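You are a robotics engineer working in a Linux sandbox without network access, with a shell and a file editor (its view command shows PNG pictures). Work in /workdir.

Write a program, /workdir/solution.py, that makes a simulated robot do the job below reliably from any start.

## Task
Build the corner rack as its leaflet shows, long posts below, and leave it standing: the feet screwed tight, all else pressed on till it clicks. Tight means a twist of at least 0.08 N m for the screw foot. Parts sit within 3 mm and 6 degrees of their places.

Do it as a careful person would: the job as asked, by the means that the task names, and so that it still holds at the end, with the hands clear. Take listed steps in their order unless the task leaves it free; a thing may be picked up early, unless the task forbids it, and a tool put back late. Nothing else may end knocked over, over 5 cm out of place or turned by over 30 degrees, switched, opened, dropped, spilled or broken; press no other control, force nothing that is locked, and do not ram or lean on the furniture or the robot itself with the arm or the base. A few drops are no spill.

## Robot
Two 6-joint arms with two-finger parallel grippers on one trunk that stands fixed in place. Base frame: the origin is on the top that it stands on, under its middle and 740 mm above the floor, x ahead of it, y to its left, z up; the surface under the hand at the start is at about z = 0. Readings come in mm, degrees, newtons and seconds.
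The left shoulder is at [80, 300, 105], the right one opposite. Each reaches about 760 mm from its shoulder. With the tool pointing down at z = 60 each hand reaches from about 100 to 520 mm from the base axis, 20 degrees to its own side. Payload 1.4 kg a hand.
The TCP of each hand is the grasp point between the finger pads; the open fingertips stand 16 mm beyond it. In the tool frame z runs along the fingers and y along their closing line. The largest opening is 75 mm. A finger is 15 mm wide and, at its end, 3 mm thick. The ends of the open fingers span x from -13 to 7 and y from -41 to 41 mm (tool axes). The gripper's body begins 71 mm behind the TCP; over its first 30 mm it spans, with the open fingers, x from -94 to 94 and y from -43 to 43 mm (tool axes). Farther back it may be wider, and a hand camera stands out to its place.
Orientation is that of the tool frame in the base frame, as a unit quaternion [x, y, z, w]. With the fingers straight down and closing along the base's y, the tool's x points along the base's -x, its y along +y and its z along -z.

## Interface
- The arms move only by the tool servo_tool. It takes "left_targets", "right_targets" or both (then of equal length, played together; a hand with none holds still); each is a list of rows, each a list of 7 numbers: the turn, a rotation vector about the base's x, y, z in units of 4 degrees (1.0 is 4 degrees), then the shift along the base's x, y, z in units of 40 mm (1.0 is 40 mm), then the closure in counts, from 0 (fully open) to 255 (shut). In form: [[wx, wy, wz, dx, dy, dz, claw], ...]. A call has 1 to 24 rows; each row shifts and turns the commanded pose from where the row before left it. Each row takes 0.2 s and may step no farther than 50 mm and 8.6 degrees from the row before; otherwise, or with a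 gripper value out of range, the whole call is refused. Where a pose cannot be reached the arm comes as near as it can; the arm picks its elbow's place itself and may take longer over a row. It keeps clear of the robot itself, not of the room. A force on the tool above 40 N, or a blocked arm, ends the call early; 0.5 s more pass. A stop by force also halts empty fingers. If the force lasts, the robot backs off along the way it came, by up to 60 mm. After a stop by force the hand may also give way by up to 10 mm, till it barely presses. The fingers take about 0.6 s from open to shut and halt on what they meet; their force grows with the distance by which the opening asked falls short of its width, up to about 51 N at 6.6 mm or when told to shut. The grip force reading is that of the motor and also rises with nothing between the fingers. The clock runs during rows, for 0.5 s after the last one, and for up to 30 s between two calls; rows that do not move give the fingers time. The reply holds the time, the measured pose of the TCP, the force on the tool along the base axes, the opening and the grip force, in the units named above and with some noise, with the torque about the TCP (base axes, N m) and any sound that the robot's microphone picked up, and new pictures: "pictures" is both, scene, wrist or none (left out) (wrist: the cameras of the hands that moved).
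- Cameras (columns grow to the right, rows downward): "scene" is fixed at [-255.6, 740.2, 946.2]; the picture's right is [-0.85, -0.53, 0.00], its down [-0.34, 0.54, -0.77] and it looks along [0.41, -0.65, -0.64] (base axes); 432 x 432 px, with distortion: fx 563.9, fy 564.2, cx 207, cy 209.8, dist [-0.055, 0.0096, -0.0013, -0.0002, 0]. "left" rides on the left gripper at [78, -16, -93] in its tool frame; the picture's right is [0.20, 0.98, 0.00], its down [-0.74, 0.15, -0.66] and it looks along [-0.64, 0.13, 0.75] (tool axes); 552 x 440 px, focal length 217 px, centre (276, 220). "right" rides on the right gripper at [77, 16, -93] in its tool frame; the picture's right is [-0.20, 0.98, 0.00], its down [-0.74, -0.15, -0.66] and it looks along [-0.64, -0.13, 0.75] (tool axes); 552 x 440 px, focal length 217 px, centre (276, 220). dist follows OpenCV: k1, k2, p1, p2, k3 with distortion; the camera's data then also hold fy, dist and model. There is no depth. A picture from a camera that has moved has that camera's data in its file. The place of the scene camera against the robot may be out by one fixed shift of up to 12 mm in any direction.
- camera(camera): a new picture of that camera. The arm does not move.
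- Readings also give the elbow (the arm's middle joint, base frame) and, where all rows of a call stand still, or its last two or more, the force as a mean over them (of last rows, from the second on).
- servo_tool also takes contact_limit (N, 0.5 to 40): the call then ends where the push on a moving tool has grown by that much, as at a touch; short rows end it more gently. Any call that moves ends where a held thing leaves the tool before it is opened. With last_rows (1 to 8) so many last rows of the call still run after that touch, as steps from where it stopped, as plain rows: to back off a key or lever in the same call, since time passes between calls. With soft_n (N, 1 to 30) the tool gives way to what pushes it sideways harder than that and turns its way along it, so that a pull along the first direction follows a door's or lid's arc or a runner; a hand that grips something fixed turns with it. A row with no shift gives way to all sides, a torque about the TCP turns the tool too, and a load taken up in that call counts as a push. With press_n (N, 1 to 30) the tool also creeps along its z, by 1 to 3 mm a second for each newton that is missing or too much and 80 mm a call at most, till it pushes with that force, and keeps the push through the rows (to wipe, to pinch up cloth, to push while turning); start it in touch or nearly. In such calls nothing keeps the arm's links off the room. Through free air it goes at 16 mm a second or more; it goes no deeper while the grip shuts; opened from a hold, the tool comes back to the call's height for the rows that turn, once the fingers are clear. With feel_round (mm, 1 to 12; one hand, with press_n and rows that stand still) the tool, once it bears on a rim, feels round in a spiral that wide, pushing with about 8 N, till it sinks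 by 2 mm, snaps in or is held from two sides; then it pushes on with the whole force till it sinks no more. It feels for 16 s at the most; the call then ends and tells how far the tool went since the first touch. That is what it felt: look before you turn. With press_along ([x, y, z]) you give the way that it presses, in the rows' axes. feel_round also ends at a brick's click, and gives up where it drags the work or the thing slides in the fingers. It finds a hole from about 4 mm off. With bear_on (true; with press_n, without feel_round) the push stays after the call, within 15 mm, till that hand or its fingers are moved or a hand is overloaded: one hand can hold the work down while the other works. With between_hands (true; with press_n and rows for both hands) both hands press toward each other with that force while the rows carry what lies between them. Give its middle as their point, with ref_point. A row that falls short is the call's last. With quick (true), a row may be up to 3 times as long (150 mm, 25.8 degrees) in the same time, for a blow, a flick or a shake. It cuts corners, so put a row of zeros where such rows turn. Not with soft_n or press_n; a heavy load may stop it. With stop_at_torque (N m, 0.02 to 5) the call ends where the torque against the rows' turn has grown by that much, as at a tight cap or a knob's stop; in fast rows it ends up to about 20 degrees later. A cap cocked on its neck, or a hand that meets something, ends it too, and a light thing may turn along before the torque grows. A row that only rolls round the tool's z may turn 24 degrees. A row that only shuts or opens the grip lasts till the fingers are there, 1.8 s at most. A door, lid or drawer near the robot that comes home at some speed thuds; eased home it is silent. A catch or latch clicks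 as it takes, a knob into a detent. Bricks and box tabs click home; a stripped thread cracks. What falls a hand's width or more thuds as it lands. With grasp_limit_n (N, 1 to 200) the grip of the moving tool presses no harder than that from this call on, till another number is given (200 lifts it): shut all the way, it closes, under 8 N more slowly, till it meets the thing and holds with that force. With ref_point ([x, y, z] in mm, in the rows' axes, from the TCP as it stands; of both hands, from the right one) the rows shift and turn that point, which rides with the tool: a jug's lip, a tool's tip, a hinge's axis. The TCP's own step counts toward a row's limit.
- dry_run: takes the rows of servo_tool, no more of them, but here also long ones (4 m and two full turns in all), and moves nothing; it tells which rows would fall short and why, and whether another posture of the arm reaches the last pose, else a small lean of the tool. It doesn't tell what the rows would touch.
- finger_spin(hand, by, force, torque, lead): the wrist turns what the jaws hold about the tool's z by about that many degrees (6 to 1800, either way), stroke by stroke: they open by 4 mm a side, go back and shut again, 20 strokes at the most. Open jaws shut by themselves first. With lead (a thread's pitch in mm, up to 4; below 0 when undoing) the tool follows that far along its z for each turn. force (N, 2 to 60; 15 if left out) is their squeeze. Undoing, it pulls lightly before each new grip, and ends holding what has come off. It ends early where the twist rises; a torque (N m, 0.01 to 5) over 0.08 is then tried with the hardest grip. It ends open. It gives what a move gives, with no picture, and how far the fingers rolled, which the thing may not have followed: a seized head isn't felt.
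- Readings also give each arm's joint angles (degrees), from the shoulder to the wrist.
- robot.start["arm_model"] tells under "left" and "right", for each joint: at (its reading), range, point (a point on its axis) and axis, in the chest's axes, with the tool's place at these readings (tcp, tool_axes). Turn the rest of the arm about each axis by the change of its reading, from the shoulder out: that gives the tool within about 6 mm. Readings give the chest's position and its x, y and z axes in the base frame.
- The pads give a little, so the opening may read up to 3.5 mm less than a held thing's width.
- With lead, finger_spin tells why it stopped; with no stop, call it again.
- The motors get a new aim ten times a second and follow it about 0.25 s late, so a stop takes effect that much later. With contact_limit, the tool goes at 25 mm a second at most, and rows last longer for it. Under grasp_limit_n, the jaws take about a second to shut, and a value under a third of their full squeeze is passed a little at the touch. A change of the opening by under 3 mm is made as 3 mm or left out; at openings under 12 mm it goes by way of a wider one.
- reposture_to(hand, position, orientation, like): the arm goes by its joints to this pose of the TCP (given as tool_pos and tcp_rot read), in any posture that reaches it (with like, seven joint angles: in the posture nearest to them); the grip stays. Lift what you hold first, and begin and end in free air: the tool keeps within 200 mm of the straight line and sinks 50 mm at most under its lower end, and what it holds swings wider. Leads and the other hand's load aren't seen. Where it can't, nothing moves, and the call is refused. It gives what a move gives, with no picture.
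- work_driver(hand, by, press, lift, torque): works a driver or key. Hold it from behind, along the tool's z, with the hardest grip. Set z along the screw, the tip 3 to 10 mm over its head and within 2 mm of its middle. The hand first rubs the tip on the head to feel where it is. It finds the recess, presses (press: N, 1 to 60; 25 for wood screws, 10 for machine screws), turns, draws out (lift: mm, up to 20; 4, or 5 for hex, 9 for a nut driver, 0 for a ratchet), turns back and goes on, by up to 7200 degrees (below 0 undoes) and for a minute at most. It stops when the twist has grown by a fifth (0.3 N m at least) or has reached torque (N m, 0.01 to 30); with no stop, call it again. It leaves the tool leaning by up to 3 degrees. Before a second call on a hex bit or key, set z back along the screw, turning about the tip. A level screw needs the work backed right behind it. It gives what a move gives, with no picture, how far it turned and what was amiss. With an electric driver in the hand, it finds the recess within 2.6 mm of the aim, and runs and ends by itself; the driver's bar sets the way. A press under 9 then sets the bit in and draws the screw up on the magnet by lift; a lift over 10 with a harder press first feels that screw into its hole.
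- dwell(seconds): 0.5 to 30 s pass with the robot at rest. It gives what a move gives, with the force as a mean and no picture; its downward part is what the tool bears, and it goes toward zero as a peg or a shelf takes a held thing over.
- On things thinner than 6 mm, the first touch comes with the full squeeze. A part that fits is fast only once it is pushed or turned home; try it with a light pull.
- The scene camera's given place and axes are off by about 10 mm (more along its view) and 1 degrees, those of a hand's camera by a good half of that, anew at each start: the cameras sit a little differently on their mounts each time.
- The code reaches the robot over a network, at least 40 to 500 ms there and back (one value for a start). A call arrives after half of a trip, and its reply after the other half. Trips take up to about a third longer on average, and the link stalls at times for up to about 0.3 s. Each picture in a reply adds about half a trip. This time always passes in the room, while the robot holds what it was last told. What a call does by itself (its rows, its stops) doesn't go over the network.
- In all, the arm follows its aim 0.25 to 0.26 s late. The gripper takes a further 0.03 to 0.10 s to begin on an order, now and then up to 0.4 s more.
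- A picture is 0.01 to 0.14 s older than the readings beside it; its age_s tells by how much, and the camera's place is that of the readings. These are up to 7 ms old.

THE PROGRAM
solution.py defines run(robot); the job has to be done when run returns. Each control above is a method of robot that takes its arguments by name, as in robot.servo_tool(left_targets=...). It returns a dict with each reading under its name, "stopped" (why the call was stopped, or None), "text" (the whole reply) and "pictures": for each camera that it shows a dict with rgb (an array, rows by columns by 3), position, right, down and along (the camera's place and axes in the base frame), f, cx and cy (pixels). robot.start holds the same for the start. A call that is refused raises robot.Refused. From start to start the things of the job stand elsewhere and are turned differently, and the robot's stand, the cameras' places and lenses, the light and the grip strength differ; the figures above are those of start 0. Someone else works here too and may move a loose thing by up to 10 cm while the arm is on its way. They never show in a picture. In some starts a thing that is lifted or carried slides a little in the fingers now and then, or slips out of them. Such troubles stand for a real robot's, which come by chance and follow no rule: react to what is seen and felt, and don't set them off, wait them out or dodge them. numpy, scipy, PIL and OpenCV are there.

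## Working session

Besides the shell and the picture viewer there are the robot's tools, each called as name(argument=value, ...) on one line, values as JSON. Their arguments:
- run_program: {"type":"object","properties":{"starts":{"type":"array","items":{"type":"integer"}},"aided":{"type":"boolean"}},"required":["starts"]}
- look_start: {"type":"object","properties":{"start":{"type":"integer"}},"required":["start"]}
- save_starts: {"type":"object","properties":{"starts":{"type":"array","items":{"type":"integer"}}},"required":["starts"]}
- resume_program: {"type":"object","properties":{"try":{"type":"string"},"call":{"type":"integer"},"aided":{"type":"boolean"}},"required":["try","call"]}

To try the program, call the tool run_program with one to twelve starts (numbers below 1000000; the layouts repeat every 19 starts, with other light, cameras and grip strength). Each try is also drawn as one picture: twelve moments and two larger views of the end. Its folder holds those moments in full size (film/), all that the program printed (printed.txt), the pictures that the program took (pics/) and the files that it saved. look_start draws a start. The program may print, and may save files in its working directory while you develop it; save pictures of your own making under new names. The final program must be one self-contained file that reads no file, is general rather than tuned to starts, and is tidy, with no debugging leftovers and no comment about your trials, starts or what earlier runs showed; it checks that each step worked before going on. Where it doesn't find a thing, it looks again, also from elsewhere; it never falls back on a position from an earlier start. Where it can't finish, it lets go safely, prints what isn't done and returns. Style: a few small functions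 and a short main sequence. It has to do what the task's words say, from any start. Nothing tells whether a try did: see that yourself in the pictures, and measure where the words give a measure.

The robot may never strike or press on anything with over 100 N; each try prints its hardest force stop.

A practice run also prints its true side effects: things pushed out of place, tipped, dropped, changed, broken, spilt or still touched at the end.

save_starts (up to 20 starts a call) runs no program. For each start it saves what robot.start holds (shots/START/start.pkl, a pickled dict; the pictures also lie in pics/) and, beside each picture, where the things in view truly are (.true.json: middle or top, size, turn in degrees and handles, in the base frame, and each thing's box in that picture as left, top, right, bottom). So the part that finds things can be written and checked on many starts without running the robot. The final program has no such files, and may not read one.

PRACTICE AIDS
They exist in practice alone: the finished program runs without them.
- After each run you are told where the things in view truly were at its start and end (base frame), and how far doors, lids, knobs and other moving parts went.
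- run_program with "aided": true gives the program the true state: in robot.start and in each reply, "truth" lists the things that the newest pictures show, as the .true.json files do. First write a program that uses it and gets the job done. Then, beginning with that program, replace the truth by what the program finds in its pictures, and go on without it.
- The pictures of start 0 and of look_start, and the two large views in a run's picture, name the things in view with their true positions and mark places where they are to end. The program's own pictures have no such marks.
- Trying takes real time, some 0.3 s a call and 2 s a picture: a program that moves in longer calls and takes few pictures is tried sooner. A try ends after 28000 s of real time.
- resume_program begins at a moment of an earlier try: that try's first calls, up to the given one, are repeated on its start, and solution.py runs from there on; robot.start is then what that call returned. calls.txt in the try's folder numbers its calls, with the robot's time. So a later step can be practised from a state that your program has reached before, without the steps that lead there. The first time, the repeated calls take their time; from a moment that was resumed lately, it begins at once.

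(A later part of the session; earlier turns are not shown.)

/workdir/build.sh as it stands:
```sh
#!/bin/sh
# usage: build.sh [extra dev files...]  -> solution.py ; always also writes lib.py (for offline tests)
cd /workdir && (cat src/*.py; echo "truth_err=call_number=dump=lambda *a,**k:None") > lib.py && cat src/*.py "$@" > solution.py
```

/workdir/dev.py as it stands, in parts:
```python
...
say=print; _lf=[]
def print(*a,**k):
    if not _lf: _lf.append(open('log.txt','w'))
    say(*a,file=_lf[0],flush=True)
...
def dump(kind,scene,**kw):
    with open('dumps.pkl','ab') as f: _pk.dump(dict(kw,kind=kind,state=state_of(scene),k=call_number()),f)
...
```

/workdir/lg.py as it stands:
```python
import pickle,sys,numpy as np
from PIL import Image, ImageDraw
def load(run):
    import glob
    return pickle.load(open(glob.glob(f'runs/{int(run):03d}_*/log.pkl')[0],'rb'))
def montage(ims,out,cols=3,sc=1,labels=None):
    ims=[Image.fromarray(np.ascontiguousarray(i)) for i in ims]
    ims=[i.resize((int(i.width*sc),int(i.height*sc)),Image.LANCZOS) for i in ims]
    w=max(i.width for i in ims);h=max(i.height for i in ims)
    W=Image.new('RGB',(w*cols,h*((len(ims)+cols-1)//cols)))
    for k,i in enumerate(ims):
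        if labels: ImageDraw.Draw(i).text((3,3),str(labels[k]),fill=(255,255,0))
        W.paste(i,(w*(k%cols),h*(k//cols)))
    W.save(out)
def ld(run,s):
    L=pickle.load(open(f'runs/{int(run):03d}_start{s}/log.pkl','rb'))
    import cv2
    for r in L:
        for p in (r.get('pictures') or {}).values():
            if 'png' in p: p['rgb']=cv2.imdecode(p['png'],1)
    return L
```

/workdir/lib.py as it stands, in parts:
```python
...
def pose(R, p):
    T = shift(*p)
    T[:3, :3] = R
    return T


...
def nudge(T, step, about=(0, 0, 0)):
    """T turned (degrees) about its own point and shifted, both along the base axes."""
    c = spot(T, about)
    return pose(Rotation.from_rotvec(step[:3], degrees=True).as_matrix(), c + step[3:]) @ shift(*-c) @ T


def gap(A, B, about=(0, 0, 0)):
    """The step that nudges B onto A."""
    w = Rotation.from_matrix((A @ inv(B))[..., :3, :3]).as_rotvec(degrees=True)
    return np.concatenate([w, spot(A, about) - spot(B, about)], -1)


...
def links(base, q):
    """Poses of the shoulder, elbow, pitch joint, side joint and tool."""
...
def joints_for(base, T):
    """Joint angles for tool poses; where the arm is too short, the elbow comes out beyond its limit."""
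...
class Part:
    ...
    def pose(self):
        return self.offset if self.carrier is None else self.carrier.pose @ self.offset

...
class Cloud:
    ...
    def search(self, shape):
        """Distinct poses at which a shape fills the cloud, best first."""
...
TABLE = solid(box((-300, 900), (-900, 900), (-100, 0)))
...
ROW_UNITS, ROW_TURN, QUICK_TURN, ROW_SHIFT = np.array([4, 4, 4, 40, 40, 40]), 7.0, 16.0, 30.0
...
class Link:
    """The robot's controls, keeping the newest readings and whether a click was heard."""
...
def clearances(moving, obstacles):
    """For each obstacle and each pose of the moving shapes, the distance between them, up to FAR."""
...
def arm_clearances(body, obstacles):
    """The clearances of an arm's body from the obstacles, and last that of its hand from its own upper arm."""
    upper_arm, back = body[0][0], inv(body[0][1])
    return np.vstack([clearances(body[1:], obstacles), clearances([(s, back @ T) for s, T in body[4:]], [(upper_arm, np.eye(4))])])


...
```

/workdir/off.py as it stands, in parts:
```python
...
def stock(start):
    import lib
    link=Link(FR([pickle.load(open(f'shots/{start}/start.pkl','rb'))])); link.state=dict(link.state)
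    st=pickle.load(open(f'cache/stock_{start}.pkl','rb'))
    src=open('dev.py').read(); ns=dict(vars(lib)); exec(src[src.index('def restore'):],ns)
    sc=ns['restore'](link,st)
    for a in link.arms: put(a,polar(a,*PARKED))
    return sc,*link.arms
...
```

```bash
cd /workdir; cat > m11.py <<'E'
from off import *
import re
for run,start in [(32,0),(32,1),(32,25),(38,58),(45,82),(45,90)]:
    try: L=ld(run,start)
    except Exception as e: print(run,start,e); continue
    for k,r in enumerate(L):
        t=r.get('text') or ''
        if "robot's body" in t:
            m=re.search(r"(left|right) hand out of reach.*",t); n=m[1]
            prev=next(L[j] for j in range(k-1,0,-1) if 'left_tool_pos' in L[j])
            print(run,start,k,n,m[0][55:190]); 
            for x in (prev,r): print('     ',np.array(x[n+'_tool_pos']),np.array(x[n+'_joint angles']).round(0),x[n+'_gripper_width'])
            rows=np.array(r['kw'][n+'_targets']); print('      rows',len(rows),(rows[:,:6]*[4,4,4,40,40,40]).cumsum(0)[min(int(re.search(r'row (\d+)',m[0])[1]),len(rows))-1])
    del L
E
python3 m11.py 2>&1 | cut -c1-220 | head -90
```

```text
32 0 704 right an: row 1 (row 1: the arm would meet the robot's body; short by 3.0 mm and 1.0 degrees)
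      [ 178.6 -197.2   36.5] [ 75. -33.   0. 152.  59. 106. -96.] 35.3
      [ 178.6 -197.3   36.5] [ 75. -33.   0. 152.  59. 106. -96.] 35.3
      rows 6 [-0.6  0.2  0.3 -1.1 -1.4 -2.3]
32 0 730 right an: row 2 (row 2: the arm would meet the robot's body; short by 3.0 mm and 0.0 degrees)
      [ 180.4 -196.4   37.7] [ 75. -32.   0. 152.  59. 106. -95.] 35.3
      [ 181.  -196.5   37. ] [ 75. -32.   0. 152.  58. 106. -95.] 35.3
      rows 7 [-0.2  0.1  0.2  1.  -0.8 -4.2]
32 0 750 right an: row 6 (row 6: the arm would meet the robot's body; short by 4.0 mm and 0.0 degrees)
      [ 173.5 -193.4   54.3] [ 76. -33.   0. 148.  64. 105. -93.] 35.3
      [ 178.9 -195.4   37.1] [ 75. -32.   0. 152.  58. 106. -94.] 35.3
      rows 7 [ -0.6  -1.2   0.4   7.3  -2.4 -19.3]
32 0 767 right an: row 2 (row 2: the arm would meet the robot's body; short by 3.0 mm and 0.0 degrees)
      [ 187.5 -194.6   27.2] [  63.  -31.    0.  152.   56.   98. -106.] 35.3
      [ 187.5 -194.7   27.1] [  63.  -31.    0.  152.   56.   98. -106.] 35.3
      rows 4 [-0.1  0.1  0.   0.5 -0.9 -5.4]
32 0 808 right an: row 6 (row 6: the arm would meet the robot's body; short by 3.0 mm and 0.0 degrees)
      [ 185.9 -195.5   36.9] [  62.  -32.    0.  149.   60.   97. -107.] 35.3
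      [ 189.6 -194.6   25.4] [  61.  -31.    0.  152.   55.   97. -109.] 35.3
      rows 7 [  0.    0.1   0.1   3.   -0.6 -17.6]
32 0 829 right an: row 5 (row 5: the arm would meet the robot's body; short by 3.0 mm and 0.0 degrees)
      [ 184.9 -195.3   37.5] [  63.  -32.    0.  150.   60.   98. -107.] 35.3
      [ 187.4 -195.7   25.5] [  62.  -31.    0.  152.   56.   98. -108.] 35.3
      rows 7 [ -0.1   0.   -0.3   3.   -0.5 -15.3]
32 1 991 right an: row 8 (row 8: the arm would meet the robot's body; short by 9.0 mm and 3.0 degrees)
      [ 309.6 -319.7  193.5] [ -3. -11.   0.  99.  73.  91.  -3.] 34.6
      [ 191.4 -286.3  106.6] [-27. -15.   0. 129.  79.  60. -17.] 34.6
      rows 9 [  38.7   19.8  -10.5 -128.6   39.9  -90.5]
32 25 1126 right an: row 2 (row 2: the arm would meet the robot's body; short by 4.0 mm and 1.0 degrees)
      [ 170.9 -238.4   55.1] [  40.  -34.    0.  143.   74.   84. -110.] 35.3
      [ 171.2 -239.2   53.1] [  40.  -34.    0.  144.   74.   84. -111.] 35.3
      rows 6 [ 0.3 -0.2  0.6 -0.4 -0.6 -7.5]
32 25 1182 right an: row 2 (row 2: the arm would meet the robot's body; short by 3.0 mm and 0.0 degrees)
      [ 170.3 -234.3   55.9] [  40.  -34.    0.  143.   74.   84. -113.] 35.3
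      [ 169.8 -234.6   54.9] [  40.  -34.    0.  143.   74.   83. -113.] 35.3
      rows 7 [ 0.1 -0.1  0.3 -1.4  0.8 -6.5]
38 58 729 right an: row 5 (row 5: the arm would meet the robot's body; short by 3.0 mm and 0.0 degrees)
      [ 137.3 -428.    39.1] [-76. -29.   0. 146.  62.  90.  92.] 37.0
      [ 137.8 -427.9   28. ] [-76. -28.   0. 148.  59.  90.  92.] 37.0
      rows 7 [  0.2   0.1   0.6   0.5   0.7 -15.6]
45 82 1291 left n: row 15 (row 15: the arm would meet the robot's body; short by 10.0 mm and 2.0 degrees)
      [136.3 -36.5 271.7] [ 73. -40.   0. 150. -29.  82.   5.] 19.4
      [132.3 -37.8 271.5] [ 74. -40.   0. 150. -30.  82.   5.] 19.4
      rows 24 [  47.8   14.8   -0.7  -28.4   84.7 -224.1]
45 82 1292 left n: row 12 (row 12: the arm would meet the robot's body; short by 11.0 mm and 2.0 degrees)
      [132.3 -37.8 271.5] [ 74. -40.   0. 150. -30.  82.   5.] 19.4
      [119.7 -48.4 271.1] [ 75. -37.   0. 150. -32.  80.   6.] 19.3
      rows 24 [  49.3   14.6   -0.9  -28.1   85.5 -232.2]
45 82 1390 left n: row 11 (row 11: the arm would meet the robot's body; short by 19.0 mm and 4.0 degrees)
      [143.5 -30.1 261.9] [ 82. -40.   0. 145. -16. 105.   4.] 19.4
      [140.5 -32.7 260.3] [ 83. -40.   0. 146. -17. 104.   5.] 19.4
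      rows 24 [  48.3    6.5   -0.5  -14.2   97.3 -207.2]
45 82 1391 left n: row 11 (row 11: the arm would meet the robot's body; short by 7.0 mm and 2.0 degrees)
      [140.5 -32.7 260.3] [ 83. -40.   0. 146. -17. 104.   5.] 19.4
      [139.4 -44.4 258.3] [ 83. -36.   0. 145. -20. 104.   5.] 19.4
      rows 24 [  45.3    6.    -0.8  -13.5   85.9 -200.1]
45 90 1191 right an: row 5 (row 5: the arm would meet the robot's body; short by 3.0 mm and 0.0 degrees)
      [ 185.9 -522.6    9.1] [-59. -27.   0. 161.   4.  82. -41.] 0.0
      [ 168.9 -504.1   29.7] [-62. -39.   0. 160.  17.  80. -43.] 0.0
      rows 6 [ -1.4   0.4  -0.7 -20.1  14.2  28.3]
45 90 1192 right an: row 1 (row 1: the arm would meet the robot's body; short by 25.0 mm and 4.0 degrees)
      [ 168.9 -504.1   29.7] [-62. -39.   0. 160.  17.  80. -43.] 0.0
      [ 169.2 -504.    30.2] [-62. -39.   0. 160.  17.  80. -43.] 0.0
      rows 12 [ 3.6 -0.1  1.9 21.   8.3 14.6]
45 90 1193 right an: row 1 (row 1: the arm would meet the robot's body; short by 28.0 mm and 4.0 degrees)
      [ 169.2 -504.    30.2] [-62. -39.   0. 160.  17.  80. -43.] 0.0
      [ 169.4 -503.6   30.4] [-62. -39.   0. 160.  17.  80. -43.] 0.0
      rows 11 [ 3.4  0.3  1.8 20.3 10.9 14.7]
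45 90 1194 right an: row 1 (row 1: the arm would meet the robot's body; short by 28.0 mm and 4.0 degrees)
      [ 169.4 -503.6   30.4] [-62. -39.   0. 160.  17.  80. -43.] 0.0
      [ 169.3 -503.8   30.4] [-62. -39.   0. 160.  17.  80. -43.] 0.0
      rows 10 [ 3.3  0.7  1.8 19.2 13.4 14.8]
45 90 1195 right an: row 1 (row 1: the arm would meet the robot's body; short by 28.0 mm and 4.0 degrees)
      [ 169.3 -503.8   30.4] [-62. -39.   0. 160.  17.  80. -43.] 0.0
      [ 169.3 -503.8   30.5] [-62. -39.   0. 160.  17.  80. -43.] 0.0
      rows 9 [ 3.   1.1  1.7 17.8 15.7 14.9]
45 90 1196 right an: row 1 (row 1: the arm would meet the robot's body; short by 27.0 mm and 3.0 degrees)
      [ 169.3 -503.8   30.5] [-62. -39.   0. 160.  17.  80. -43.] 0.0
      [ 169.3 -503.8   30.5] [-62. -39.   0. 160.  17.  80. -43.] 0.0
      rows 8 [ 2.7  1.4  1.6 16.2 17.9 14.9]
45 90 1197 right an: row 1 (row 1: the arm would meet the robot's body; short by 28.0 mm and 3.0 degrees)
      [ 169.3 -503.8   30.5] [-62. -39.   0. 160.  17.  80. -43.] 0.0
      [ 169.3 -503.8   30.5] [-62. -39.   0. 160.  17.  80. -43.] 0.0
      rows 7 [ 2.4  1.7  1.6 14.1 19.8 14.9]
```

```bash
cd /workdir; grep -n "LINKS\|SIDE_MOTOR\|GRIP_MOTOR\|CAMERAS\|PALM\|SHADE\|TABLE =" src/b_shapes.py; sed -n '/^def find_fixtures/,$p' src/d_find.py; cat src/h_stock.py
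```

```text
161:SHADE = Shape([box((-20, 14), (-16, 16), (-40, 6))], 16)  # between the fingers a part is too dark to show its outline
162:PALM = Shape([box((-95, 14), (-46, 46), (-85, -62))], 16)
164:CAMERAS = {name: Shape([box((68, 102), (y - 16, y + 16), (-124, -90)), box((-16, 75), (y - 14, y + 14), (-130, -100))], 16)
166:GRIP_MOTOR = Shape([barrel((30, -180), (30, -85), centre=(-44, 0))[::2]], 20)
167:SIDE_MOTOR = Shape([box((-84, 32), (-32, 32), (-34, 32))], 24)
168:LINKS = [Shape([barrel((50, -25), (50, UPPER_ARM + 20))[::2]], 28),
def find_fixtures(shots, trays):
    """The wall on the right, the leaflet, the ground of the kit beyond the trays and the robot's stand."""
    xs, ys = np.arange(80, 640, 2.0), np.arange(-660, 120, 2.0)
    pale = top_view(shots, xs, ys, 0) @ BRASS < -0.1
    table_edge = ys[(pale[xs < 200].mean(0) > 0.5) & (ys < -430)].max(initial=-660)
    foot = xs[(pale[:, np.abs(ys + 140) < 100].mean(1) > 0.7) & (xs > 520)].min(initial=620) - 3
    sheet = ys[(pale[np.abs(xs - foot - 12) < 6].mean(0) < 0.5) & (ys < -140)].max(initial=-660) - 4
    kit = max(place(T, TRAY.skin)[:, 1].max() for T in trays.values()) + 25
    return [solid(box((-300, 900), (-900, table_edge), (0, 900))),
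            solid(np.vstack([box((foot, 760), (sheet, 700), [0]), box((foot + 165, 760), (sheet, 700), [330])])),
            solid(box((130, 700), (kit, 700), (0, 60))), solid(barrel((55, 0), (55, 700))),
            *[solid(box((-40, 100), (y - 105, y + 105), (0, 20))) for y in (-300, 300)],
            *[solid(barrel((55, 0), (55, 150), centre=(60, y))) for y in (-300, 300)]]


# ---------------------------------------------------------------- keeping track of the parts

def look_over(scene, shots, near):
    """New pictures of the spots of the table that too few pictures show, those near a given point first."""
    spots = np.stack(grid(np.arange(130, 600, 20), np.arange(-570, 250, 20), [10.0]), 1)
    spots[BLOCK.distance(place(inv(scene.the("block").pose), spots)) < 0, 2] += BLOCK_TOP
    spots = spots[np.min([shape.distance(place(inv(T), spots)) for shape, T in scene.things() + scene.fixtures], 0) > 6]
    counts = sum((s.sees(spots, scene.things()) & (norm(spots - s.camera[:3, 3]) < 380) for s in shots), np.zeros(len(spots)))
    poor, added = spots[counts < 4], []
    for _ in range(3):
        if len(poor) == 0:
            break
        patches = norm(poor[:, None] - poor) < 75
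        patch = patches[np.argmax(patches.sum(1) / (100 + norm(poor - near)) ** 2)]
        arm = min(scene.arms, key=lambda a: norm(poor[patch].mean(0) - a.base))
        for reading in choose_views(scene, arm, poor[patch], 3):
            travel(scene, arm, reading)
            added.append(arm.look())
        park(scene, arm)
        poor = poor[~patch]
    return added


def find_small_parts(scene, shots):
    """Finds lost parts by their colour."""
    for tint in (BRASS, BLACK):
        lost = sorted((p for p in scene.parts if p.lost and p.shape.tint is tint), key=lambda p: p.shape is RAIL)
        if lost:
            top = 120 if any("post" in p.name for p in lost) else 62
            cloud = Cloud(shots, tint, (80, -590, 1), (610, 260, top), scene.things() + scene.fixtures[:3])
        for part in lost * 2:
            fit = part.lost and find_loose(part.shape, cloud, scene.things())
            if fit:
                part.carrier, part.offset, part.lost = None, rested(part.shape, fit.pose), False
                cloud.remove(part.shape, part.pose)


def find_tray(tray, shots):
    """Finds a lost tray by its holes."""
    fits = [trays_in(shot, tray.middle[2] if tray.fitted else 15).get(tray.name.split()[0]) for shot in shots]
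    if any(fits):
        tray.shift_to(max(filter(None, fits), key=lambda fit: fit.hits).pose)
        tray.lost = False


def seek(scene, shots):
    """Finds the lost parts, looking again from elsewhere as long as one is missing."""
    new = shots
    for _ in range(5):
        for part in scene.parts:
            if part.lost and "tray" in part.name:
                find_tray(part, new)
        find_small_parts(scene, shots)
        lost = [p for p in scene.parts if p.lost]
        print("   seek: lost", [p.name for p in lost], len(shots))  # DEV
        if not lost:
            return
        new = look_over(scene, shots, lost[0].middle)
        shots = shots + new
    raise Trouble(f"the {lost[0].name} is nowhere to be seen")


def take_stock(scene, near):
    """Looks at the things around a point again, and seeks those that are not where they were."""
    shots, block = look_over(scene, [], near), scene.the("block")
    for part in sorted(scene.parts, key=lambda p: -p.shape.reach):
        covered = any(p.carrier is part and p.fitted and "tray" in p.name for p in scene.parts)
        if part.lost or covered or part.carrier in scene.arms or part.fast and "tray" not in part.name:
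            continue
        views = best_views(shots, part.shape, part.pose, scene.besides(part), 3)
        if len(views) < 3 or views[-1].sees(place(part.pose, part.shape.skin[::5]), scene.besides(part)).mean() < 0.5:
            continue
        fit = refit(scene, part, views, FLAT if part is block else ANY_WAY if part.fitted and not part.fast else RESTING)
        print(f"   stock {part.name} q{fit.quality:.2f} h{fit.hits}", gap(fit.pose, part.pose, part.shape.middle)) if fit.quality < 0.55 else 0  # DEV
        if part is block:
            part.pose = max(fit, fit if fit.quality > 0.4 else find_block(shots), key=lambda f: f.hits).pose
        elif fit.quality < 0.4:
            part.lost, part.seat = True, part.seat if part.fast else None
        else:
            part.shift_to(fit.pose if part.carrier else rested(part.shape, fit.pose))
            if part.fitted and part.shape is not FOOT and norm(gap(part.offset, part.seat, part.shape.middle)[3:]) > 9:
                part.seat = None
    seek(scene, shots)


def first_stock(link):
    """Surveys the table, calibrates the arms and finds all parts."""
    for arm in link.arms:
        arm.follow([polar(arm, *RAISED)])
    left, right = shots = [survey(arm) for arm in link.arms]
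    sightings = [Sighting(name, shot, fit) for shot in left + right for name, fit in trays_in(shot).items()]
    trays = calibrate(link.arms, sightings, [fingertip_pixels(own) for own in shots])
    for shot in left + right:
        shot.locate()
    scene = Scene(link.arms)
    scene.fixtures = find_fixtures(left + right, trays)
    for name, shape in (("grey", TRAY), ("pink", TRAY), ("white", TOP_TRAY)):
        scene.add(f"{name} tray", shape, trays.get(name, shift(300))).lost = name not in trays
    block = scene.add("block", BLOCK, find_block(right).pose)
    for name, shape, z in (("foot", FOOT, 9), ("short post", SHORT_POST, 5), ("long post", LONG_POST, 5)):
        for y in BLOCK_COLUMNS:
            scene.add(name, shape, block.pose @ shift(BLOCK_ROWS[name], y, z), block)
    for name, shape in [("guard rail", RAIL)] + [("finial", FINIAL)] * 3:
        scene.add(name, shape, block.pose).lost = True
    seek(scene, left + right)
    return scene
```

```bash
cd /workdir; cat dev.py | head -70; cat > x2.py <<'E'
def experiment(robot):
    link=Link(robot); out=[]; rng=np.random.default_rng(1); raw=getattr(robot,'robot',robot)
    for n in range(900):
        arm=link.arms[1 if n%4 else 0]; s=1 if arm.name=='right' else -1
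        q=rng.uniform([-90,-60,105,-40,-45,-118],[115,30,172,85,45,118])*[s,1,1,1,1,1]
        if n%3==0: q=rng.uniform([60,-40,70,-30,-45,-118],[118,50,150,85,45,118])*[s,1,1,1,1,1]
        T=links(arm.base,q)[-1]
        if T[2,3]<0: continue
        path=np.linspace(arm.aim,q,25); P=links(arm.base,path)[-1]
        rows=[[*map(float,st/ROW_UNITS),0] for st in gap(P[1:],P[:-1])]
        try: r=robot.dry_run(**{arm.name+'_targets':rows})
        except Exception as e: out.append((arm.name,path,'REFUSED '+str(e))); continue
        out.append((arm.name,path,r['text']))
    import pickle; pickle.dump(out,open('/workdir/cache/dry.pkl','wb')) if 0 else pickle.dump(out,open('dry.pkl','wb'))
    for o in out[:5]: say(o[2][:400])
E
./build.sh dev.py x2.py
```

```text
# ======== DEV
import pickle as _pk, time as _t, traceback as _tb
np.set_printoptions(precision=1,suppress=True,linewidth=200)
say=print; _lf=[]
def print(*a,**k):
    if not _lf: _lf.append(open('log.txt','w'))
    say(*a,file=_lf[0],flush=True)
class Rec:
    def __init__(s,robot):
        s._r=robot; s.start=robot.start; s.Refused=robot.Refused; s.log=[dict(robot.start,call='start',kw={})]
    def __getattr__(s,n):
        def f(**kw):
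            r=getattr(s._r,n)(**kw); s.log.append(dict(r,call=n,kw=kw,pictures={k:dict(p,rgb=None,png=cv2.imencode('.jpg',p['rgb'],[1,97])[1]) for k,p in (r.get('pictures') or {}).items()}))
            odd={k[:70]:str(v)[:70] for k,v in r.items() if not k.startswith(('left_','right_','chest','truth','pictures','text','right joints','left joints','time','stopped in','stops so','taken')) and v is not None}
            if odd: print('   #',len(s.log)-1,odd)
            return r
        return f
    def save(s): _pk.dump(s.log,open('log.pkl','wb'))
_rb=[]
def truth_err(part,T):
    ts=[t for r in (_rb[0].log[-6:] if _rb else []) for t in r.get('truth') or [] if all(w in t['name'] for w in part.name.split())]
    if not ts: return None
    c=spot(T,(5.5,0,25) if part.shape is RAIL else part.shape.middle); t=min(ts,key=lambda t:norm(c-t['centre']))
    return ','.join('%.0f'%v for v in c-t['centre'])
def run(robot):
    robot=Rec(robot); _rb.append(robot); t0=_t.time()
    try: experiment(robot)
    except Exception as e: print(_tb.format_exc()); say('EXC',repr(e),[f.name for f in _tb.extract_tb(e.__traceback__)][2:])
    say('calls',len(robot.log),'real %.0f'%(_t.time()-t0),'MB',__import__('resource').getrusage(0).ru_maxrss//1024); robot.save()
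_first_stock=first_stock
def first_stock(link):
    for st in globals().get('STOCKS',[]):
        if max(np.abs(a.reading-d['home']).max() for a,d in zip(link.arms,st['arms']))<0.08:
            sc=restore(link,st)
            for a in link.arms: a.aim=a.reading; a.follow([polar(a,*RAISED),polar(a,*PARKED)])
            return sc
    return _first_stock(link)
class X:
    def __init__(s,robot):
        s.robot=robot
        if 'STATES' in globals():
            st=dict(robot.start) if 'left_tool_pos' in robot.start else robot.dwell(seconds=0.5); p=dict(right=[1,0,0],down=[0,1,0],along=[0,0,1],position=[0,0,0]); robot.start=dict(st,pictures=dict(left=p,right=p))
            s.link=Link(robot); s.L,s.R=s.link.arms; s.scene=restore(s.link,min(STATES,key=lambda d:abs(d['time']-st['time'])))
        else: s.link=Link(robot); s.L,s.R=s.link.arms; s.scene=first_stock(s.link)
    def now(s,*ns):
        r=s.robot.camera(camera='scene'); return [t for t in r.get('truth',[]) if any(n in t['name'] for n in ns)]
    def show(s,tag,a,*ns,zmin=-1):
        print(len(s.robot.log)-1,tag,a.pose[:3,3],'w',a.opening,'F',a.read('ft_force'),a.read('ft_torque'),' '.join('%d,%d,%d/%d/%d'%(*t['centre'],t['yaw'],t['tilt']) for t in s.now(*ns) if t['centre'][2]>zmin) if ns else '')
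    def mark(s,tag):
        _pk.dump(state_of(s.scene),open(f'state_{tag}.pkl','wb')); print('MARK',tag,'call',len(s.robot.log)-1); say(tag,len(s.robot.log)-1,end='; ')
def call_number(): return len(_rb[0].log)-1 if _rb else 0
def dump(kind,scene,**kw):
    with open('dumps.pkl','ab') as f: _pk.dump(dict(kw,kind=kind,state=state_of(scene),k=call_number()),f)
def state_of(sc):
        idx=lambda c: None if c is None else c.name if isinstance(c,Arm) else sc.parts.index(c)
        names={id(v):k for k,v in globals().items() if isinstance(v,Shape)}
        st=dict(v=2,arms=[dict(home=a.model.home,mount=a.model.given_mount,errors=a.model.errors,aim=a.aim,claw=a.claw,tone=a.table_tone) for a in sc.arms],
                parts=[(p.name,names[id(p.shape)],idx(p.carrier),p.offset,p.fitted,p.fast) for p in sc.parts],fixtures=[f[0].pieces[0] for f in sc.fixtures])
        return st
def restore(link,st):
    for a,d in zip(link.arms,st['arms']):
        a.model=Calibration(a.base,d['home'],d['mount'],d['errors']); a.aim,a.claw,a.table_tone=d['aim'],d['claw'],d['tone']
    sc=Scene(link.arms); sc.fixtures=[solid(c) for c in st['fixtures'] if c[:,2].min()>-50]
    sc.fixtures[0]=solid(st['fixtures'][0]+[0,{3:5,2:0,1:5,None:2}[st.get('v')],0])
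    for n,sh,c,T,f,*g in st['parts']: sc.parts.append(Part(n,globals()[sh],T)); sc.parts[-1].seat=T if f else None; sc.parts[-1].fast=g[0] if g else f
    for p,(n,sh,c,T,f,*g) in zip(sc.parts,st['parts']): p.carrier=None if c is None else [a for a in link.arms if a.name==c][0] if isinstance(c,str) else sc.parts[c]
    return sc
```

run_program(starts=[0], aided=true)

```text
start 0: the program ran to its end; ended at 343 s after 700 calls; force stops 0; side effects: none; picture: runs/046_start0/film.png
truly, at the start (base frame, mm): grey corner tray middle [407.0, -135.0, 15.0], turned 70.0 degrees; screw foot middle [270.0, -304.0, 23.0], turned -90.0 degrees; screw foot middle [270.0, -360.0, 23.0], turned -90.0 degrees; screw foot middle [270.0, -416.0, 23.0], turned -90.0 degrees; long post middle [438.0, -304.0, 59.0], turned -90.0 degrees; long post middle [438.0, -360.0, 59.0], turned -90.0 degrees; long post middle [438.0, -416.0, 59.0], turned -90.0 degrees; pink corner tray middle [267.0, 128.0, 15.0], turned -95.0 degrees; short post middle [382.0, -304.0, 43.0], turned -90.0 degrees; short post middle [382.0, -360.0, 43.0], turned -90.0 degrees; short post middle [382.0, -416.0, 43.0], turned -90.0 degrees; white corner tray middle [461.0, 124.0, 15.0], turned -92.0 degrees; post finial middle [545.0, -390.0, 11.0], turned 137.0 degrees; post finial middle [199.0, -200.0, 11.0], turned -10.0 degrees; post finial middle [218.0, -394.0, 11.0], turned -96.0 degrees; guard rail middle [451.0, -480.0, 4.0], turned 177.0 degrees
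truly, at the end (base frame, mm): grey corner tray middle [407.0, -135.0, 15.0], turned 70.0 degrees; screw foot middle [270.0, -304.0, 23.0], turned -90.0 degrees; screw foot middle [270.0, -360.0, 23.0], turned -90.0 degrees; screw foot middle [270.0, -416.0, 23.0], turned -90.0 degrees; long post middle [438.0, -304.0, 59.0], turned -90.0 degrees; long post middle [438.0, -360.0, 59.0], turned -90.0 degrees; long post middle [438.0, -416.0, 59.0], turned -90.0 degrees; pink corner tray middle [267.0, 128.0, 15.0], turned -95.0 degrees; short post middle [382.0, -304.0, 43.0], turned -90.0 degrees; short post middle [382.0, -360.0, 43.0], turned -90.0 degrees; short post middle [382.0, -416.0, 43.0], turned -90.0 degrees; white corner tray middle [461.0, 124.0, 15.0], turned -92.0 degrees; post finial middle [545.0, -390.0, 11.0], turned 137.0 degrees; post finial middle [199.0, -200.0, 11.0], turned -10.0 degrees; post finial middle [218.0, -394.0, 11.0], turned -96.0 degrees; guard rail middle [451.0, -480.0, 4.0], turned 177.0 degrees
left hand would fall short: row 24 (row 24: the arm would meet the robot's body; short by 8.0 mm and 1.0 degrees; no clear posture reaches the last pose from here; it does with the tool turned by [1.0, -3.0, -15.0] degrees about the base axes)
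every row is in reach
every row is in reach
every row is in reach
every row is in reach
calls 701 real 126 MB 118
```

```bash
cd /workdir; cat > m12.py <<'E'
from off import *
import re,collections
out=pickle.load(open('runs/046_start0/dry.pkl','rb'))
sc,L,R=stock(0)
kinds=collections.Counter(); rows=[]
for name,path,t in out:
    a=L if name=='left' else R
    m=re.search(r"row (\d+): ([^;]*); short by ([\d.]+)",t)
    kinds[m[2] if m else t[:40]]+=1
    k=int(m[1]) if m else 25
    rows.append((a,path,k,m[2] if m else None,float(m[3]) if m else 0))
print(kinds)
def feats(a,q):
    body=a.body(q,75)
    fx=sc.fixtures[3:]
    c=np.array([clearances([b],fx) for b in body[1:]])  # link, fixture, n
    own=arm_clearances(body,[TABLE])[-1]
    return c,own
if __name__=='__main__':
  for a,path,k,why,s in rows:
    if why and 'body' in why:
        c,own=feats(a,path[k:k+1]); c=c[...,0]; i=np.unravel_index(c.argmin(),c.shape)
        if min(c.min(),own[0])>0:
            fr=links(a.base,path[k])
            print(a.name[0],path[k].round(0),'short',s,'own %.0f'%own[0],'fix %.0f'%c.min(),i[0],i[1],'elbow',fr[1][:3,3].round(0),'pitch',fr[2][:3,3].round(0),'tcp',fr[-1][:3,3].round(0))
E
python3 m12.py | cut -c1-220 | sort -k3 | head -90
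```

```text
l [-64.   1. 130.  81.  21.  -6.] short 26.0 own 2 fix 18 6 4 elbow [ 70. 280. 369.] pitch [168.  76. 256.] tcp [ 42. 189.  84.]
l [-44.  19. 126.  80.  12. -21.] short 11.0 own 20 fix 16 6 2 elbow [137. 224. 354.] pitch [272.  92. 187.] tcp [ 99. 192.  51.]
l [-57.  22. 124.  80.   8. -23.] short 11.0 own 21 fix 12 6 2 elbow [126. 199. 349.] pitch [229.  44. 179.] tcp [ 87. 187.  43.]
l [-58.  23. 124.  85.   4. -32.] short 10.0 own 12 fix 13 6 4 elbow [126. 197. 348.] pitch [225.  40. 177.] tcp [ 84. 198.  56.]
r [ 23.  27. 128.  82. -15.  56.] short 13.0 own 12 fix 21 7 3 elbow [ 188. -245.  341.] pitch [ 335. -183.  145.] tcp [ 120. -190.   40.]
r [ 34.  21. 133.  73. -18.  76.] short 14.0 own 17 fix 7 7 1 elbow [ 153. -237.  352.] pitch [ 289. -146.  160.] tcp [  99. -162.   19.]
r [ 46.  10. 130.  77. -34. -83.] short 12.0 own 18 fix 19 6 1 elbow [ 105. -253.  365.] pitch [ 247. -106.  218.] tcp [ 106. -171.   31.]
l [ 57. -26. 141.  70. -25. -48.] short 4.0 own 1 fix 7 6 4 elbow [  7. 219. 342.] pitch [142. 427. 295.] tcp [ 81. 407.  59.]
r [ 66.  11. 124.  74.  -6.  40.] short 8.0 own 25 fix 14 7 1 elbow [  88. -236.  364.] pitch [174. -39. 232.] tcp [  72. -154.   43.]
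r [ 69.  -5. 130.  70. -13.  22.] short 4.0 own 22 fix 19 7 1 elbow [  59. -302.  368.] pitch [143. -82. 276.] tcp [  58. -156.   62.]
r [ 73. -20. 138.  69.   7.  41.] short 8.0 own 2 fix 17 7 3 elbow [  40. -366.  354.] pitch [ 112. -133.  290.] tcp [  86. -191.   53.]
r [ 77. -43. 157.  44. -34.  39.] short 7.0 own 12 fix 9 7 1 elbow [  25. -455.  299.] pitch [  79. -213.  252.] tcp [ -24. -148.   57.]
r [ 78.  18. 122.  79. -12.  42.] short 21.0 own 25 fix 10 6 0 elbow [  81. -203.  357.] pitch [125.  -3. 208.] tcp [  27. -157.   50.]
l [ 85. -50. 162.  42. -29.  58.] short 16.0 own 2 fix 0 7 2 elbow [ 44. 118. 274.] pitch [ 66. 367. 240.] tcp [-41. 444.  48.]
Counter({'every row is in reach': 491, "the arm would meet the robot's body": 177, 'the arm would meet the other arm': 32})
```

```bash
cd /workdir; cat > m13.py <<'E'
from m12 import *
def show(a,q,tag=''):
    c,own=feats(a,np.array([q],float)); c=c[...,0]; i=np.unravel_index(c.argmin(),c.shape); fr=links(a.base,q)
    print(tag,a.name[0],np.round(q),'own %.0f'%own[0],'fix %.0f'%c.min(),i[0],i[1],'elbow',fr[1][:3,3].round(0),'pitch',fr[2][:3,3].round(0),'tcp',fr[-1][:3,3].round(0))
for run,start,k,a in [(45,90,1190,R),(45,90,1191,R),(45,90,1192,R),(45,82,1390,L),(38,58,729,R)]:
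    Lg=ld(run,start); r=Lg[k]; prev=next(Lg[j] for j in range(k-1,0,-1) if 'left_tool_pos' in Lg[j])
    P=lambda x:pose(Rotation.from_quat(x[a.name+'_tcp_rot']).as_matrix(),x[a.name+'_tool_pos'])
    show(a,joints_for(a.base,P(prev)),f'{k} before'); 
    if 'left_tool_pos' not in r: continue
    show(a,joints_for(a.base,P(r)),f'{k} after'); T=P(prev)
    for n,row in enumerate(r['kw'].get(a.name+'_targets',[])[:12]):
        T=nudge(T,np.array(row[:6])*ROW_UNITS)
        if n%2==0: show(a,joints_for(a.base,T),f'   row {n+1}')
# passes that are close in my model
q=np.vstack([p[1:k] for a,p,k,w,s in rows if a is R]); print(len(q))
print('max elbow passed',np.sort(q[:,2])[-20:].round(0)); print(q[np.argsort(q[:,2])[-12:]].round(0))
print('min shoulder passed',q[np.argsort(q[:,1])[:8]].round(0))
E
python3 m13.py | cut -c1-200
```

```text
Counter({'every row is in reach': 491, "the arm would meet the robot's body": 177, 'the arm would meet the other arm': 32})
1190 before r [-61. -28. 161.   5.  -7. -42.] own 25 fix 8 4 1 elbow [  10. -210.  339.] pitch [ 116. -402.  214.] tcp [ 174. -525.   10.]
1190 after r [-59. -27. 161.   4.  -8. -41.] own 25 fix 7 4 1 elbow [  10. -216.  341.] pitch [ 121. -402.  212.] tcp [ 186. -523.    9.]
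   row 1 r [-61. -28. 161.   5.  -7. -42.] own 25 fix 8 4 1 elbow [  10. -211.  339.] pitch [ 117. -402.  214.] tcp [ 176. -524.   10.]
   row 3 r [-60. -27. 161.   5.  -8. -42.] own 25 fix 6 4 1 elbow [  10. -213.  340.] pitch [ 118. -402.  213.] tcp [ 180. -522.    9.]
   row 5 r [-60. -27. 161.   5.  -8. -41.] own 25 fix 6 4 1 elbow [  10. -214.  340.] pitch [ 119. -402.  213.] tcp [ 182. -521.    8.]
1191 before r [-59. -27. 161.   4.  -8. -41.] own 25 fix 7 4 1 elbow [  10. -216.  341.] pitch [ 121. -402.  212.] tcp [ 186. -523.    9.]
1191 after r [-62. -39. 160.  17. -10. -43.] own 25 fix 5 4 1 elbow [  -9. -172.  311.] pitch [ 105. -383.  233.] tcp [ 169. -504.   30.]
   row 1 r [-60. -27. 161.   3.  -7. -42.] own 25 fix 10 4 1 elbow [  10. -214.  340.] pitch [ 120. -402.  213.] tcp [ 183. -528.   13.]
   row 3 r [-61. -34. 161.  10.  -8. -42.] own 25 fix 14 4 1 elbow [  -2. -190.  325.] pitch [ 112. -392.  226.] tcp [ 174. -518.   25.]
   row 5 r [-62. -40. 160.  18.  -9. -43.] own 25 fix 8 4 1 elbow [ -10. -168.  308.] pitch [ 104. -382.  238.] tcp [ 166. -508.   37.]
1192 before r [-62. -39. 160.  17. -10. -43.] own 25 fix 5 4 1 elbow [  -9. -172.  311.] pitch [ 105. -383.  233.] tcp [ 169. -504.   30.]
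1192 after r [-62. -39. 160.  17. -10. -43.] own 25 fix 6 4 1 elbow [  -9. -171.  310.] pitch [ 105. -383.  233.] tcp [ 169. -504.   30.]
   row 1 r [-56. -36. 155.  22.  -9. -39.] own 19 fix 19 4 1 elbow [ -15. -188.  319.] pitch [ 121. -390.  254.] tcp [ 190. -496.   44.]
   row 3 r [-45. -30. 143.  33.  -7. -31.] own 18 fix 25 0 0 elbow [ -20. -220.  333.] pitch [ 156. -396.  295.] tcp [ 229. -472.   74.]
   row 5 r [-34. -25. 131.  44.  -5. -22.] own 25 fix 20 4 3 elbow [ -15. -250.  345.] pitch [ 194. -390.  333.] tcp [ 263. -438.  104.]
   row 7 r [-23. -19. 119.  55.  -4. -14.] own 25 fix 25 0 0 elbow [  -1. -274.  355.] pitch [ 231. -372.  369.] tcp [ 289. -397.  133.]
   row 9 r [-12. -13. 108.  65.  -2.  -6.] own 25 fix 25 0 0 elbow [  20. -292.  362.] pitch [ 264. -343.  403.] tcp [ 306. -350.  162.]
   row 11 r [-1. -7. 96. 76. -0.  2.] own 25 fix 25 0 0 elbow [  46. -300.  367.] pitch [ 289. -303.  433.] tcp [ 311. -301.  189.]
1390 before l [-82. -40. 145. -16. -15.  -4.] own 25 fix -7 7 0 elbow [ 40. 449. 307.] pitch [ 74. 199. 301.] tcp [144. -30. 262.]
1390 after l [-83. -40. 146. -18. -14.  -5.] own 25 fix -10 7 0 elbow [ 41. 448. 308.] pitch [ 73. 198. 298.] tcp [140. -33. 260.]
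   row 1 l [-82. -40. 146. -12. -15.  -4.] own 25 fix -6 7 0 elbow [ 40. 447. 309.] pitch [ 74. 197. 297.] tcp [144. -27. 235.]
   row 3 l [-82. -39. 147.  -8. -15.  -4.] own 25 fix -5 7 0 elbow [ 40. 444. 310.] pitch [ 74. 195. 291.] tcp [143. -21. 205.]
   row 5 l [-82. -38. 148.  -3. -15.  -4.] own 25 fix -3 7 0 elbow [ 41. 442. 312.] pitch [ 74. 194. 286.] tcp [142. -12. 176.]
   row 7 l [-82. -38. 149.   1. -15.  -4.] own 25 fix -0 7 0 elbow [ 41. 440. 314.] pitch [ 75. 192. 280.] tcp [140.  -1. 148.]
   row 9 l [-82. -36. 151.  10. -14.  -4.] own 25 fix 4 7 0 elbow [ 42. 435. 318.] pitch [ 75. 190. 269.] tcp [135.  29.  97.]
   row 11 l [-82. -35. 153.  19. -14.  -4.] own 23 fix 7 7 0 elbow [ 42. 431. 321.] pitch [ 75. 188. 258.] tcp [129.  67.  55.]
729 before r [-76. -29. 146.  62.   0.  92.] own -5 fix 10 7 1 elbow [  34. -195.  336.] pitch [  93. -434.  279.] tcp [ 137. -428.   39.]
729 after r [-76. -28. 148.  59.   0.  92.] own 2 fix 4 7 1 elbow [  35. -201.  339.] pitch [  95. -435.  268.] tcp [ 138. -428.   28.]
   row 1 r [-76. -29. 146.  62.   0.  92.] own -3 fix 8 7 1 elbow [  34. -196.  336.] pitch [  94. -434.  276.] tcp [ 137. -428.   36.]
   row 3 r [-76. -28. 148.  60.   0.  92.] own 1 fix 6 7 1 elbow [  34. -199.  338.] pitch [  94. -434.  270.] tcp [ 138. -428.   30.]
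   row 5 r [-76. -28. 149.  58.   0.  92.] own 6 fix -0 7 1 elbow [  35. -201.  339.] pitch [  94. -434.  264.] tcp [ 138. -427.   24.]
   row 7 r [-76. -27. 149.  57.   0.  91.] own 8 fix -1 7 1 elbow [  35. -202.  340.] pitch [  95. -434.  261.] tcp [ 138. -427.   20.]
11893
max elbow passed [161. 161. 161. 162. 162. 162. 163. 163. 163. 163. 165. 166. 166. 167. 167. 167. 169. 170. 171. 171.]
[[ -80.  -55.  163.   34.   -6.   89.]
 [  40.  -34.  163.  -24.  -22.  -30.]
 [ -38.  -31.  165.    8.  -18.   50.]
 [ -25.  -58.  166.  -10.  -37.   56.]
 [ -14.  -37.  166.  -10.  -40.  -78.]
 [ -79.  -47.  167.   30.  -33. -112.]
 [  99.  -42.  167.    0.   35. -104.]
 [  42.  -37.  167.  -28.  -23.  -31.]
 [ -40.  -33.  169.    5.  -19.   52.]
 [ -15.  -39.  170.  -14.  -42.  -81.]
 [ -82.  -50.  171.   28.  -35. -117.]
 [ 103.  -45.  171.   -3.   37. -108.]]
min shoulder passed [[-34. -59. 148.  50.  30. -51.]
 [ 90. -59. 132. -18.  19.  68.]
 [ 60. -59. 139.  67. -19.  32.]
 [ 81. -59. 123.  73.   7. -78.]
 [-71. -59. 123.  16. -41. -84.]
 [-21. -58. 147.  42.  -3. -59.]
 [ 39. -58. 130.  44.  -9. -14.]
 [ 72. -58. 108.  24.   7.  25.]]
```

```bash
cd /workdir; sed -i 's/sc,L,R=stock(0)/sc,(L,R),_=from_state(45,90,13); del _/' m12.py; python3 m12.py | cut -c1-220 | sort -k3 | head -60;  python3 m13.py | cut -c1-200 | head -36; sed -n 150,175p src/b_shapes.py
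```

```text
l [-44.  19. 126.  80.  12. -21.] short 11.0 own 20 fix 14 6 2 elbow [137. 224. 354.] pitch [272.  92. 187.] tcp [ 99. 192.  51.]
l [-57.  22. 124.  80.   8. -23.] short 11.0 own 20 fix 9 6 2 elbow [126. 199. 349.] pitch [229.  44. 179.] tcp [ 87. 187.  43.]
l [-58.  23. 124.  85.   4. -32.] short 10.0 own 14 fix 14 6 4 elbow [126. 197. 348.] pitch [225.  40. 177.] tcp [ 84. 198.  56.]
l [-68. -37. 162.  11.  13.  22.] short 17.0 own 25 fix 2 4 2 elbow [  8. 427. 317.] pitch [ 96. 211. 222.] tcp [126.  77.  20.]
r [ 23.  27. 128.  82. -15.  56.] short 13.0 own 20 fix 10 7 1 elbow [ 188. -245.  341.] pitch [ 335. -183.  145.] tcp [ 120. -190.   40.]
r [ 46.  10. 130.  77. -34. -83.] short 12.0 own 25 fix 11 6 1 elbow [ 105. -253.  365.] pitch [ 247. -106.  218.] tcp [ 106. -171.   31.]
r [ 57.  31. 121.  82.  -1.  12.] short 4.0 own 6 fix 4 6 1 elbow [ 145. -168.  331.] pitch [235. -27. 142.] tcp [ 107. -207.   38.]
l [ 57. -26. 141.  70. -25. -48.] short 4.0 own 3 fix 6 4 4 elbow [  7. 219. 342.] pitch [142. 427. 295.] tcp [ 81. 407.  59.]
r [ 63. -56. 161.  50. -41.  46.] short 7.0 own 5 fix 2 2 3 elbow [ -31. -478.  251.] pitch [  84. -254.  245.] tcp [ -13. -151.   71.]
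r [ 66.  11. 124.  74.  -6.  40.] short 8.0 own 25 fix 11 7 1 elbow [  88. -236.  364.] pitch [174. -39. 232.] tcp [  72. -154.   43.]
r [ 69.  -5. 130.  70. -13.  22.] short 4.0 own 23 fix 6 6 0 elbow [  59. -302.  368.] pitch [143. -82. 276.] tcp [  58. -156.   62.]
r [ 73. -20. 138.  69.   7.  41.] short 8.0 own 12 fix 16 2 0 elbow [  40. -366.  354.] pitch [ 112. -133.  290.] tcp [  86. -191.   53.]
l [ 85. -50. 162.  42. -29.  58.] short 16.0 own 5 fix 2 0 0 elbow [ 44. 118. 274.] pitch [ 66. 367. 240.] tcp [-41. 444.  48.]
Counter({'every row is in reach': 491, "the arm would meet the robot's body": 177, 'the arm would meet the other arm': 32})
Counter({'every row is in reach': 491, "the arm would meet the robot's body": 177, 'the arm would meet the other arm': 32})
1190 before r [-61. -28. 161.   5.  -7. -42.] own 25 fix 25 0 0 elbow [  10. -210.  339.] pitch [ 116. -402.  214.] tcp [ 174. -525.   10.]
1190 after r [-59. -27. 161.   4.  -8. -41.] own 25 fix 24 1 3 elbow [  10. -216.  341.] pitch [ 121. -402.  212.] tcp [ 186. -523.    9.]
   row 1 r [-61. -28. 161.   5.  -7. -42.] own 25 fix 25 0 0 elbow [  10. -211.  339.] pitch [ 117. -402.  214.] tcp [ 176. -524.   10.]
   row 3 r [-60. -27. 161.   5.  -8. -42.] own 25 fix 25 1 3 elbow [  10. -213.  340.] pitch [ 118. -402.  213.] tcp [ 180. -522.    9.]
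   row 5 r [-60. -27. 161.   5.  -8. -41.] own 25 fix 24 1 3 elbow [  10. -214.  340.] pitch [ 119. -402.  213.] tcp [ 182. -521.    8.]
1191 before r [-59. -27. 161.   4.  -8. -41.] own 25 fix 24 1 3 elbow [  10. -216.  341.] pitch [ 121. -402.  212.] tcp [ 186. -523.    9.]
1191 after r [-62. -39. 160.  17. -10. -43.] own 25 fix 21 2 3 elbow [  -9. -172.  311.] pitch [ 105. -383.  233.] tcp [ 169. -504.   30.]
   row 1 r [-60. -27. 161.   3.  -7. -42.] own 25 fix 25 1 3 elbow [  10. -214.  340.] pitch [ 120. -402.  213.] tcp [ 183. -528.   13.]
   row 3 r [-61. -34. 161.  10.  -8. -42.] own 25 fix 24 4 1 elbow [  -2. -190.  325.] pitch [ 112. -392.  226.] tcp [ 174. -518.   25.]
   row 5 r [-62. -40. 160.  18.  -9. -43.] own 25 fix 25 0 0 elbow [ -10. -168.  308.] pitch [ 104. -382.  238.] tcp [ 166. -508.   37.]
1192 before r [-62. -39. 160.  17. -10. -43.] own 25 fix 21 2 3 elbow [  -9. -172.  311.] pitch [ 105. -383.  233.] tcp [ 169. -504.   30.]
1192 after r [-62. -39. 160.  17. -10. -43.] own 25 fix 21 2 3 elbow [  -9. -171.  310.] pitch [ 105. -383.  233.] tcp [ 169. -504.   30.]
   row 1 r [-56. -36. 155.  22.  -9. -39.] own 25 fix 25 4 1 elbow [ -15. -188.  319.] pitch [ 121. -390.  254.] tcp [ 190. -496.   44.]
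   row 3 r [-45. -30. 143.  33.  -7. -31.] own 22 fix 25 0 0 elbow [ -20. -220.  333.] pitch [ 156. -396.  295.] tcp [ 229. -472.   74.]
   row 5 r [-34. -25. 131.  44.  -5. -22.] own 25 fix 22 4 3 elbow [ -15. -250.  345.] pitch [ 194. -390.  333.] tcp [ 263. -438.  104.]
   row 7 r [-23. -19. 119.  55.  -4. -14.] own 25 fix 25 0 0 elbow [  -1. -274.  355.] pitch [ 231. -372.  369.] tcp [ 289. -397.  133.]
   row 9 r [-12. -13. 108.  65.  -2.  -6.] own 25 fix 25 0 0 elbow [  20. -292.  362.] pitch [ 264. -343.  403.] tcp [ 306. -350.  162.]
   row 11 r [-1. -7. 96. 76. -0.  2.] own 25 fix 25 0 0 elbow [  46. -300.  367.] pitch [ 289. -303.  433.] tcp [ 311. -301.  189.]
1390 before l [-82. -40. 145. -16. -15.  -4.] own 25 fix -6 7 0 elbow [ 40. 449. 307.] pitch [ 74. 199. 301.] tcp [144. -30. 262.]
1390 after l [-83. -40. 146. -18. -14.  -5.] own 25 fix -9 7 0 elbow [ 41. 448. 308.] pitch [ 73. 198. 298.] tcp [140. -33. 260.]
   row 1 l [-82. -40. 146. -12. -15.  -4.] own 25 fix -5 7 0 elbow [ 40. 447. 309.] pitch [ 74. 197. 297.] tcp [144. -27. 235.]
   row 3 l [-82. -39. 147.  -8. -15.  -4.] own 25 fix -5 7 0 elbow [ 40. 444. 310.] pitch [ 74. 195. 291.] tcp [143. -21. 205.]
   row 5 l [-82. -38. 148.  -3. -15.  -4.] own 25 fix -5 7 0 elbow [ 41. 442. 312.] pitch [ 74. 194. 286.] tcp [142. -12. 176.]
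   row 7 l [-82. -38. 149.   1. -15.  -4.] own 25 fix -5 7 0 elbow [ 41. 440. 314.] pitch [ 75. 192. 280.] tcp [140.  -1. 148.]
   row 9 l [-82. -36. 151.  10. -14.  -4.] own 25 fix -5 7 0 elbow [ 42. 435. 318.] pitch [ 75. 190. 269.] tcp [135.  29.  97.]
   row 11 l [-82. -35. 153.  19. -14.  -4.] own 22 fix -4 7 0 elbow [ 42. 431. 321.] pitch [ 75. 188. 258.] tcp [129.  67.  55.]
729 before r [-76. -29. 146.  62.   0.  92.] own 7 fix 6 7 1 elbow [  34. -195.  336.] pitch [  93. -434.  279.] tcp [ 137. -428.   39.]
729 after r [-76. -28. 148.  59.   0.  92.] own 16 fix 3 7 1 elbow [  35. -201.  339.] pitch [  95. -435.  268.] tcp [ 138. -428.   28.]
   row 1 r [-76. -29. 146.  62.   0.  92.] own 10 fix 5 7 1 elbow [  34. -196.  336.] pitch [  94. -434.  276.] tcp [ 137. -428.   36.]
   row 3 r [-76. -28. 148.  60.   0.  92.] own 15 fix 3 7 1 elbow [  34. -199.  338.] pitch [  94. -434.  270.] tcp [ 138. -428.   30.]
   row 5 r [-76. -28. 149.  58.   0.  92.] own 19 fix 2 7 1 elbow [  35. -201.  339.] pitch [  94. -434.  264.] tcp [ 138. -427.   24.]
   row 7 r [-76. -27. 149.  57.   0.  91.] own 19 fix -0 7 1 elbow [  35. -202.  340.] pitch [  95. -434.  261.] tcp [ 138. -427.   20.]
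11893
max elbow passed [161. 161. 161. 162. 162. 162. 163. 163. 163. 163. 165. 166. 166. 167. 167. 167. 169. 170. 171. 171.]
[[ -80.  -55.  163.   34.   -6.   89.]
# A finger's frame is the tool's, moved out to its pad; it is given for the finger on the +y side.
FINGER_LAYERS = [box((-8, 6), (0, 3), [17]), box((-26, 6), (0, 7), [0]), box((-46, 7), (0, 14), [-20]),
                 box((-68, 8), (0, 30), [-37]), box((-100, 10), (0, 30), [-50, -65])]
FINGERS = {sign: Shape([np.vstack(pair) * [1, sign, 1] for pair in zip(FINGER_LAYERS, FINGER_LAYERS[1:])], [4, 7, 10, 15])
           for sign in (1, -1)}


def fingers_at(tool, opening):
    return [(FINGERS[s], tool @ shift(y=s * opening / 2)) for s in (1, -1)]


SHADE = Shape([box((-20, 14), (-16, 16), (-40, 6))], 16)  # between the fingers a part is too dark to show its outline
PALM = Shape([box((-95, 14), (-46, 46), (-85, -62))], 16)
FINGERTIP, OPEN = np.array([4.8, 39.7, 17.2]), 75.0
CAMERAS = {name: Shape([box((68, 102), (y - 16, y + 16), (-124, -90)), box((-16, 75), (y - 14, y + 14), (-130, -100))], 16)
           for name, y in (("left", -16), ("right", 16))}
GRIP_MOTOR = Shape([barrel((30, -180), (30, -85), centre=(-44, 0))[::2]], 20)
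SIDE_MOTOR = Shape([box((-84, 32), (-32, 32), (-34, 32))], 24)
LINKS = [Shape([barrel((50, -25), (50, UPPER_ARM + 20))[::2]], 28),
         Shape([np.vstack([box((-90, 40), (-40, 40), (-48, 30)), barrel((36, FOREARM + 20))[::2]]), box((-12, 12), (-96, 96), (-12, 12))], 28),
         Shape([barrel((34, -25), (34, 50))[::2]], 28)]


class Part:
    """A thing on the table, in the rack or in a hand; its pose is kept relative to what carries it."""
```

```bash
cd /workdir; cat > x2.py <<'E'
def experiment(robot):
    link=Link(robot); arm=link.arms[1]
    def test(*qs):
        path=np.vstack([np.linspace(arm.aim,qs[0],7)]+[np.linspace(a,b,6)[1:] for a,b in zip(qs,qs[1:])]); P=links(arm.base,path)[-1]
        t=robot.dry_run(right_targets=[[*map(float,st/ROW_UNITS),255] for st in gap(P[1:],P[:-1])])['text']
        m=re.search(r"row (\d+): ([^;]*); short by ([\d.]+)",t)
        return (int(m[1]),path[int(m[1])].round(0).astype(int).tolist(),m[2][-12:],m[3]) if m else 'ok'
    A=np.array([-59,-27,161,4,-8,-41.]); B=np.array([-62,-40,160,18,-9,-43.]); up=np.array([-59,-10,130,10,-8,-41.])
    say('A',test(up,A)); say('AB',test(up,A,B,B+(B-A)))
    M=(A+B)/2
    for j in range(6):
        for s in (-1,1):
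            d=np.zeros(6); d[j]=s*(25 if j in(0,4,5) else 12)
            say(j,s,test(up,A,M,M+d),'|',test(up+d*(j in(0,4,5)),A+d*(j in(0,4,5)),B+d))
E
./build.sh dev.py x2.py
```

```text
(no output)
```

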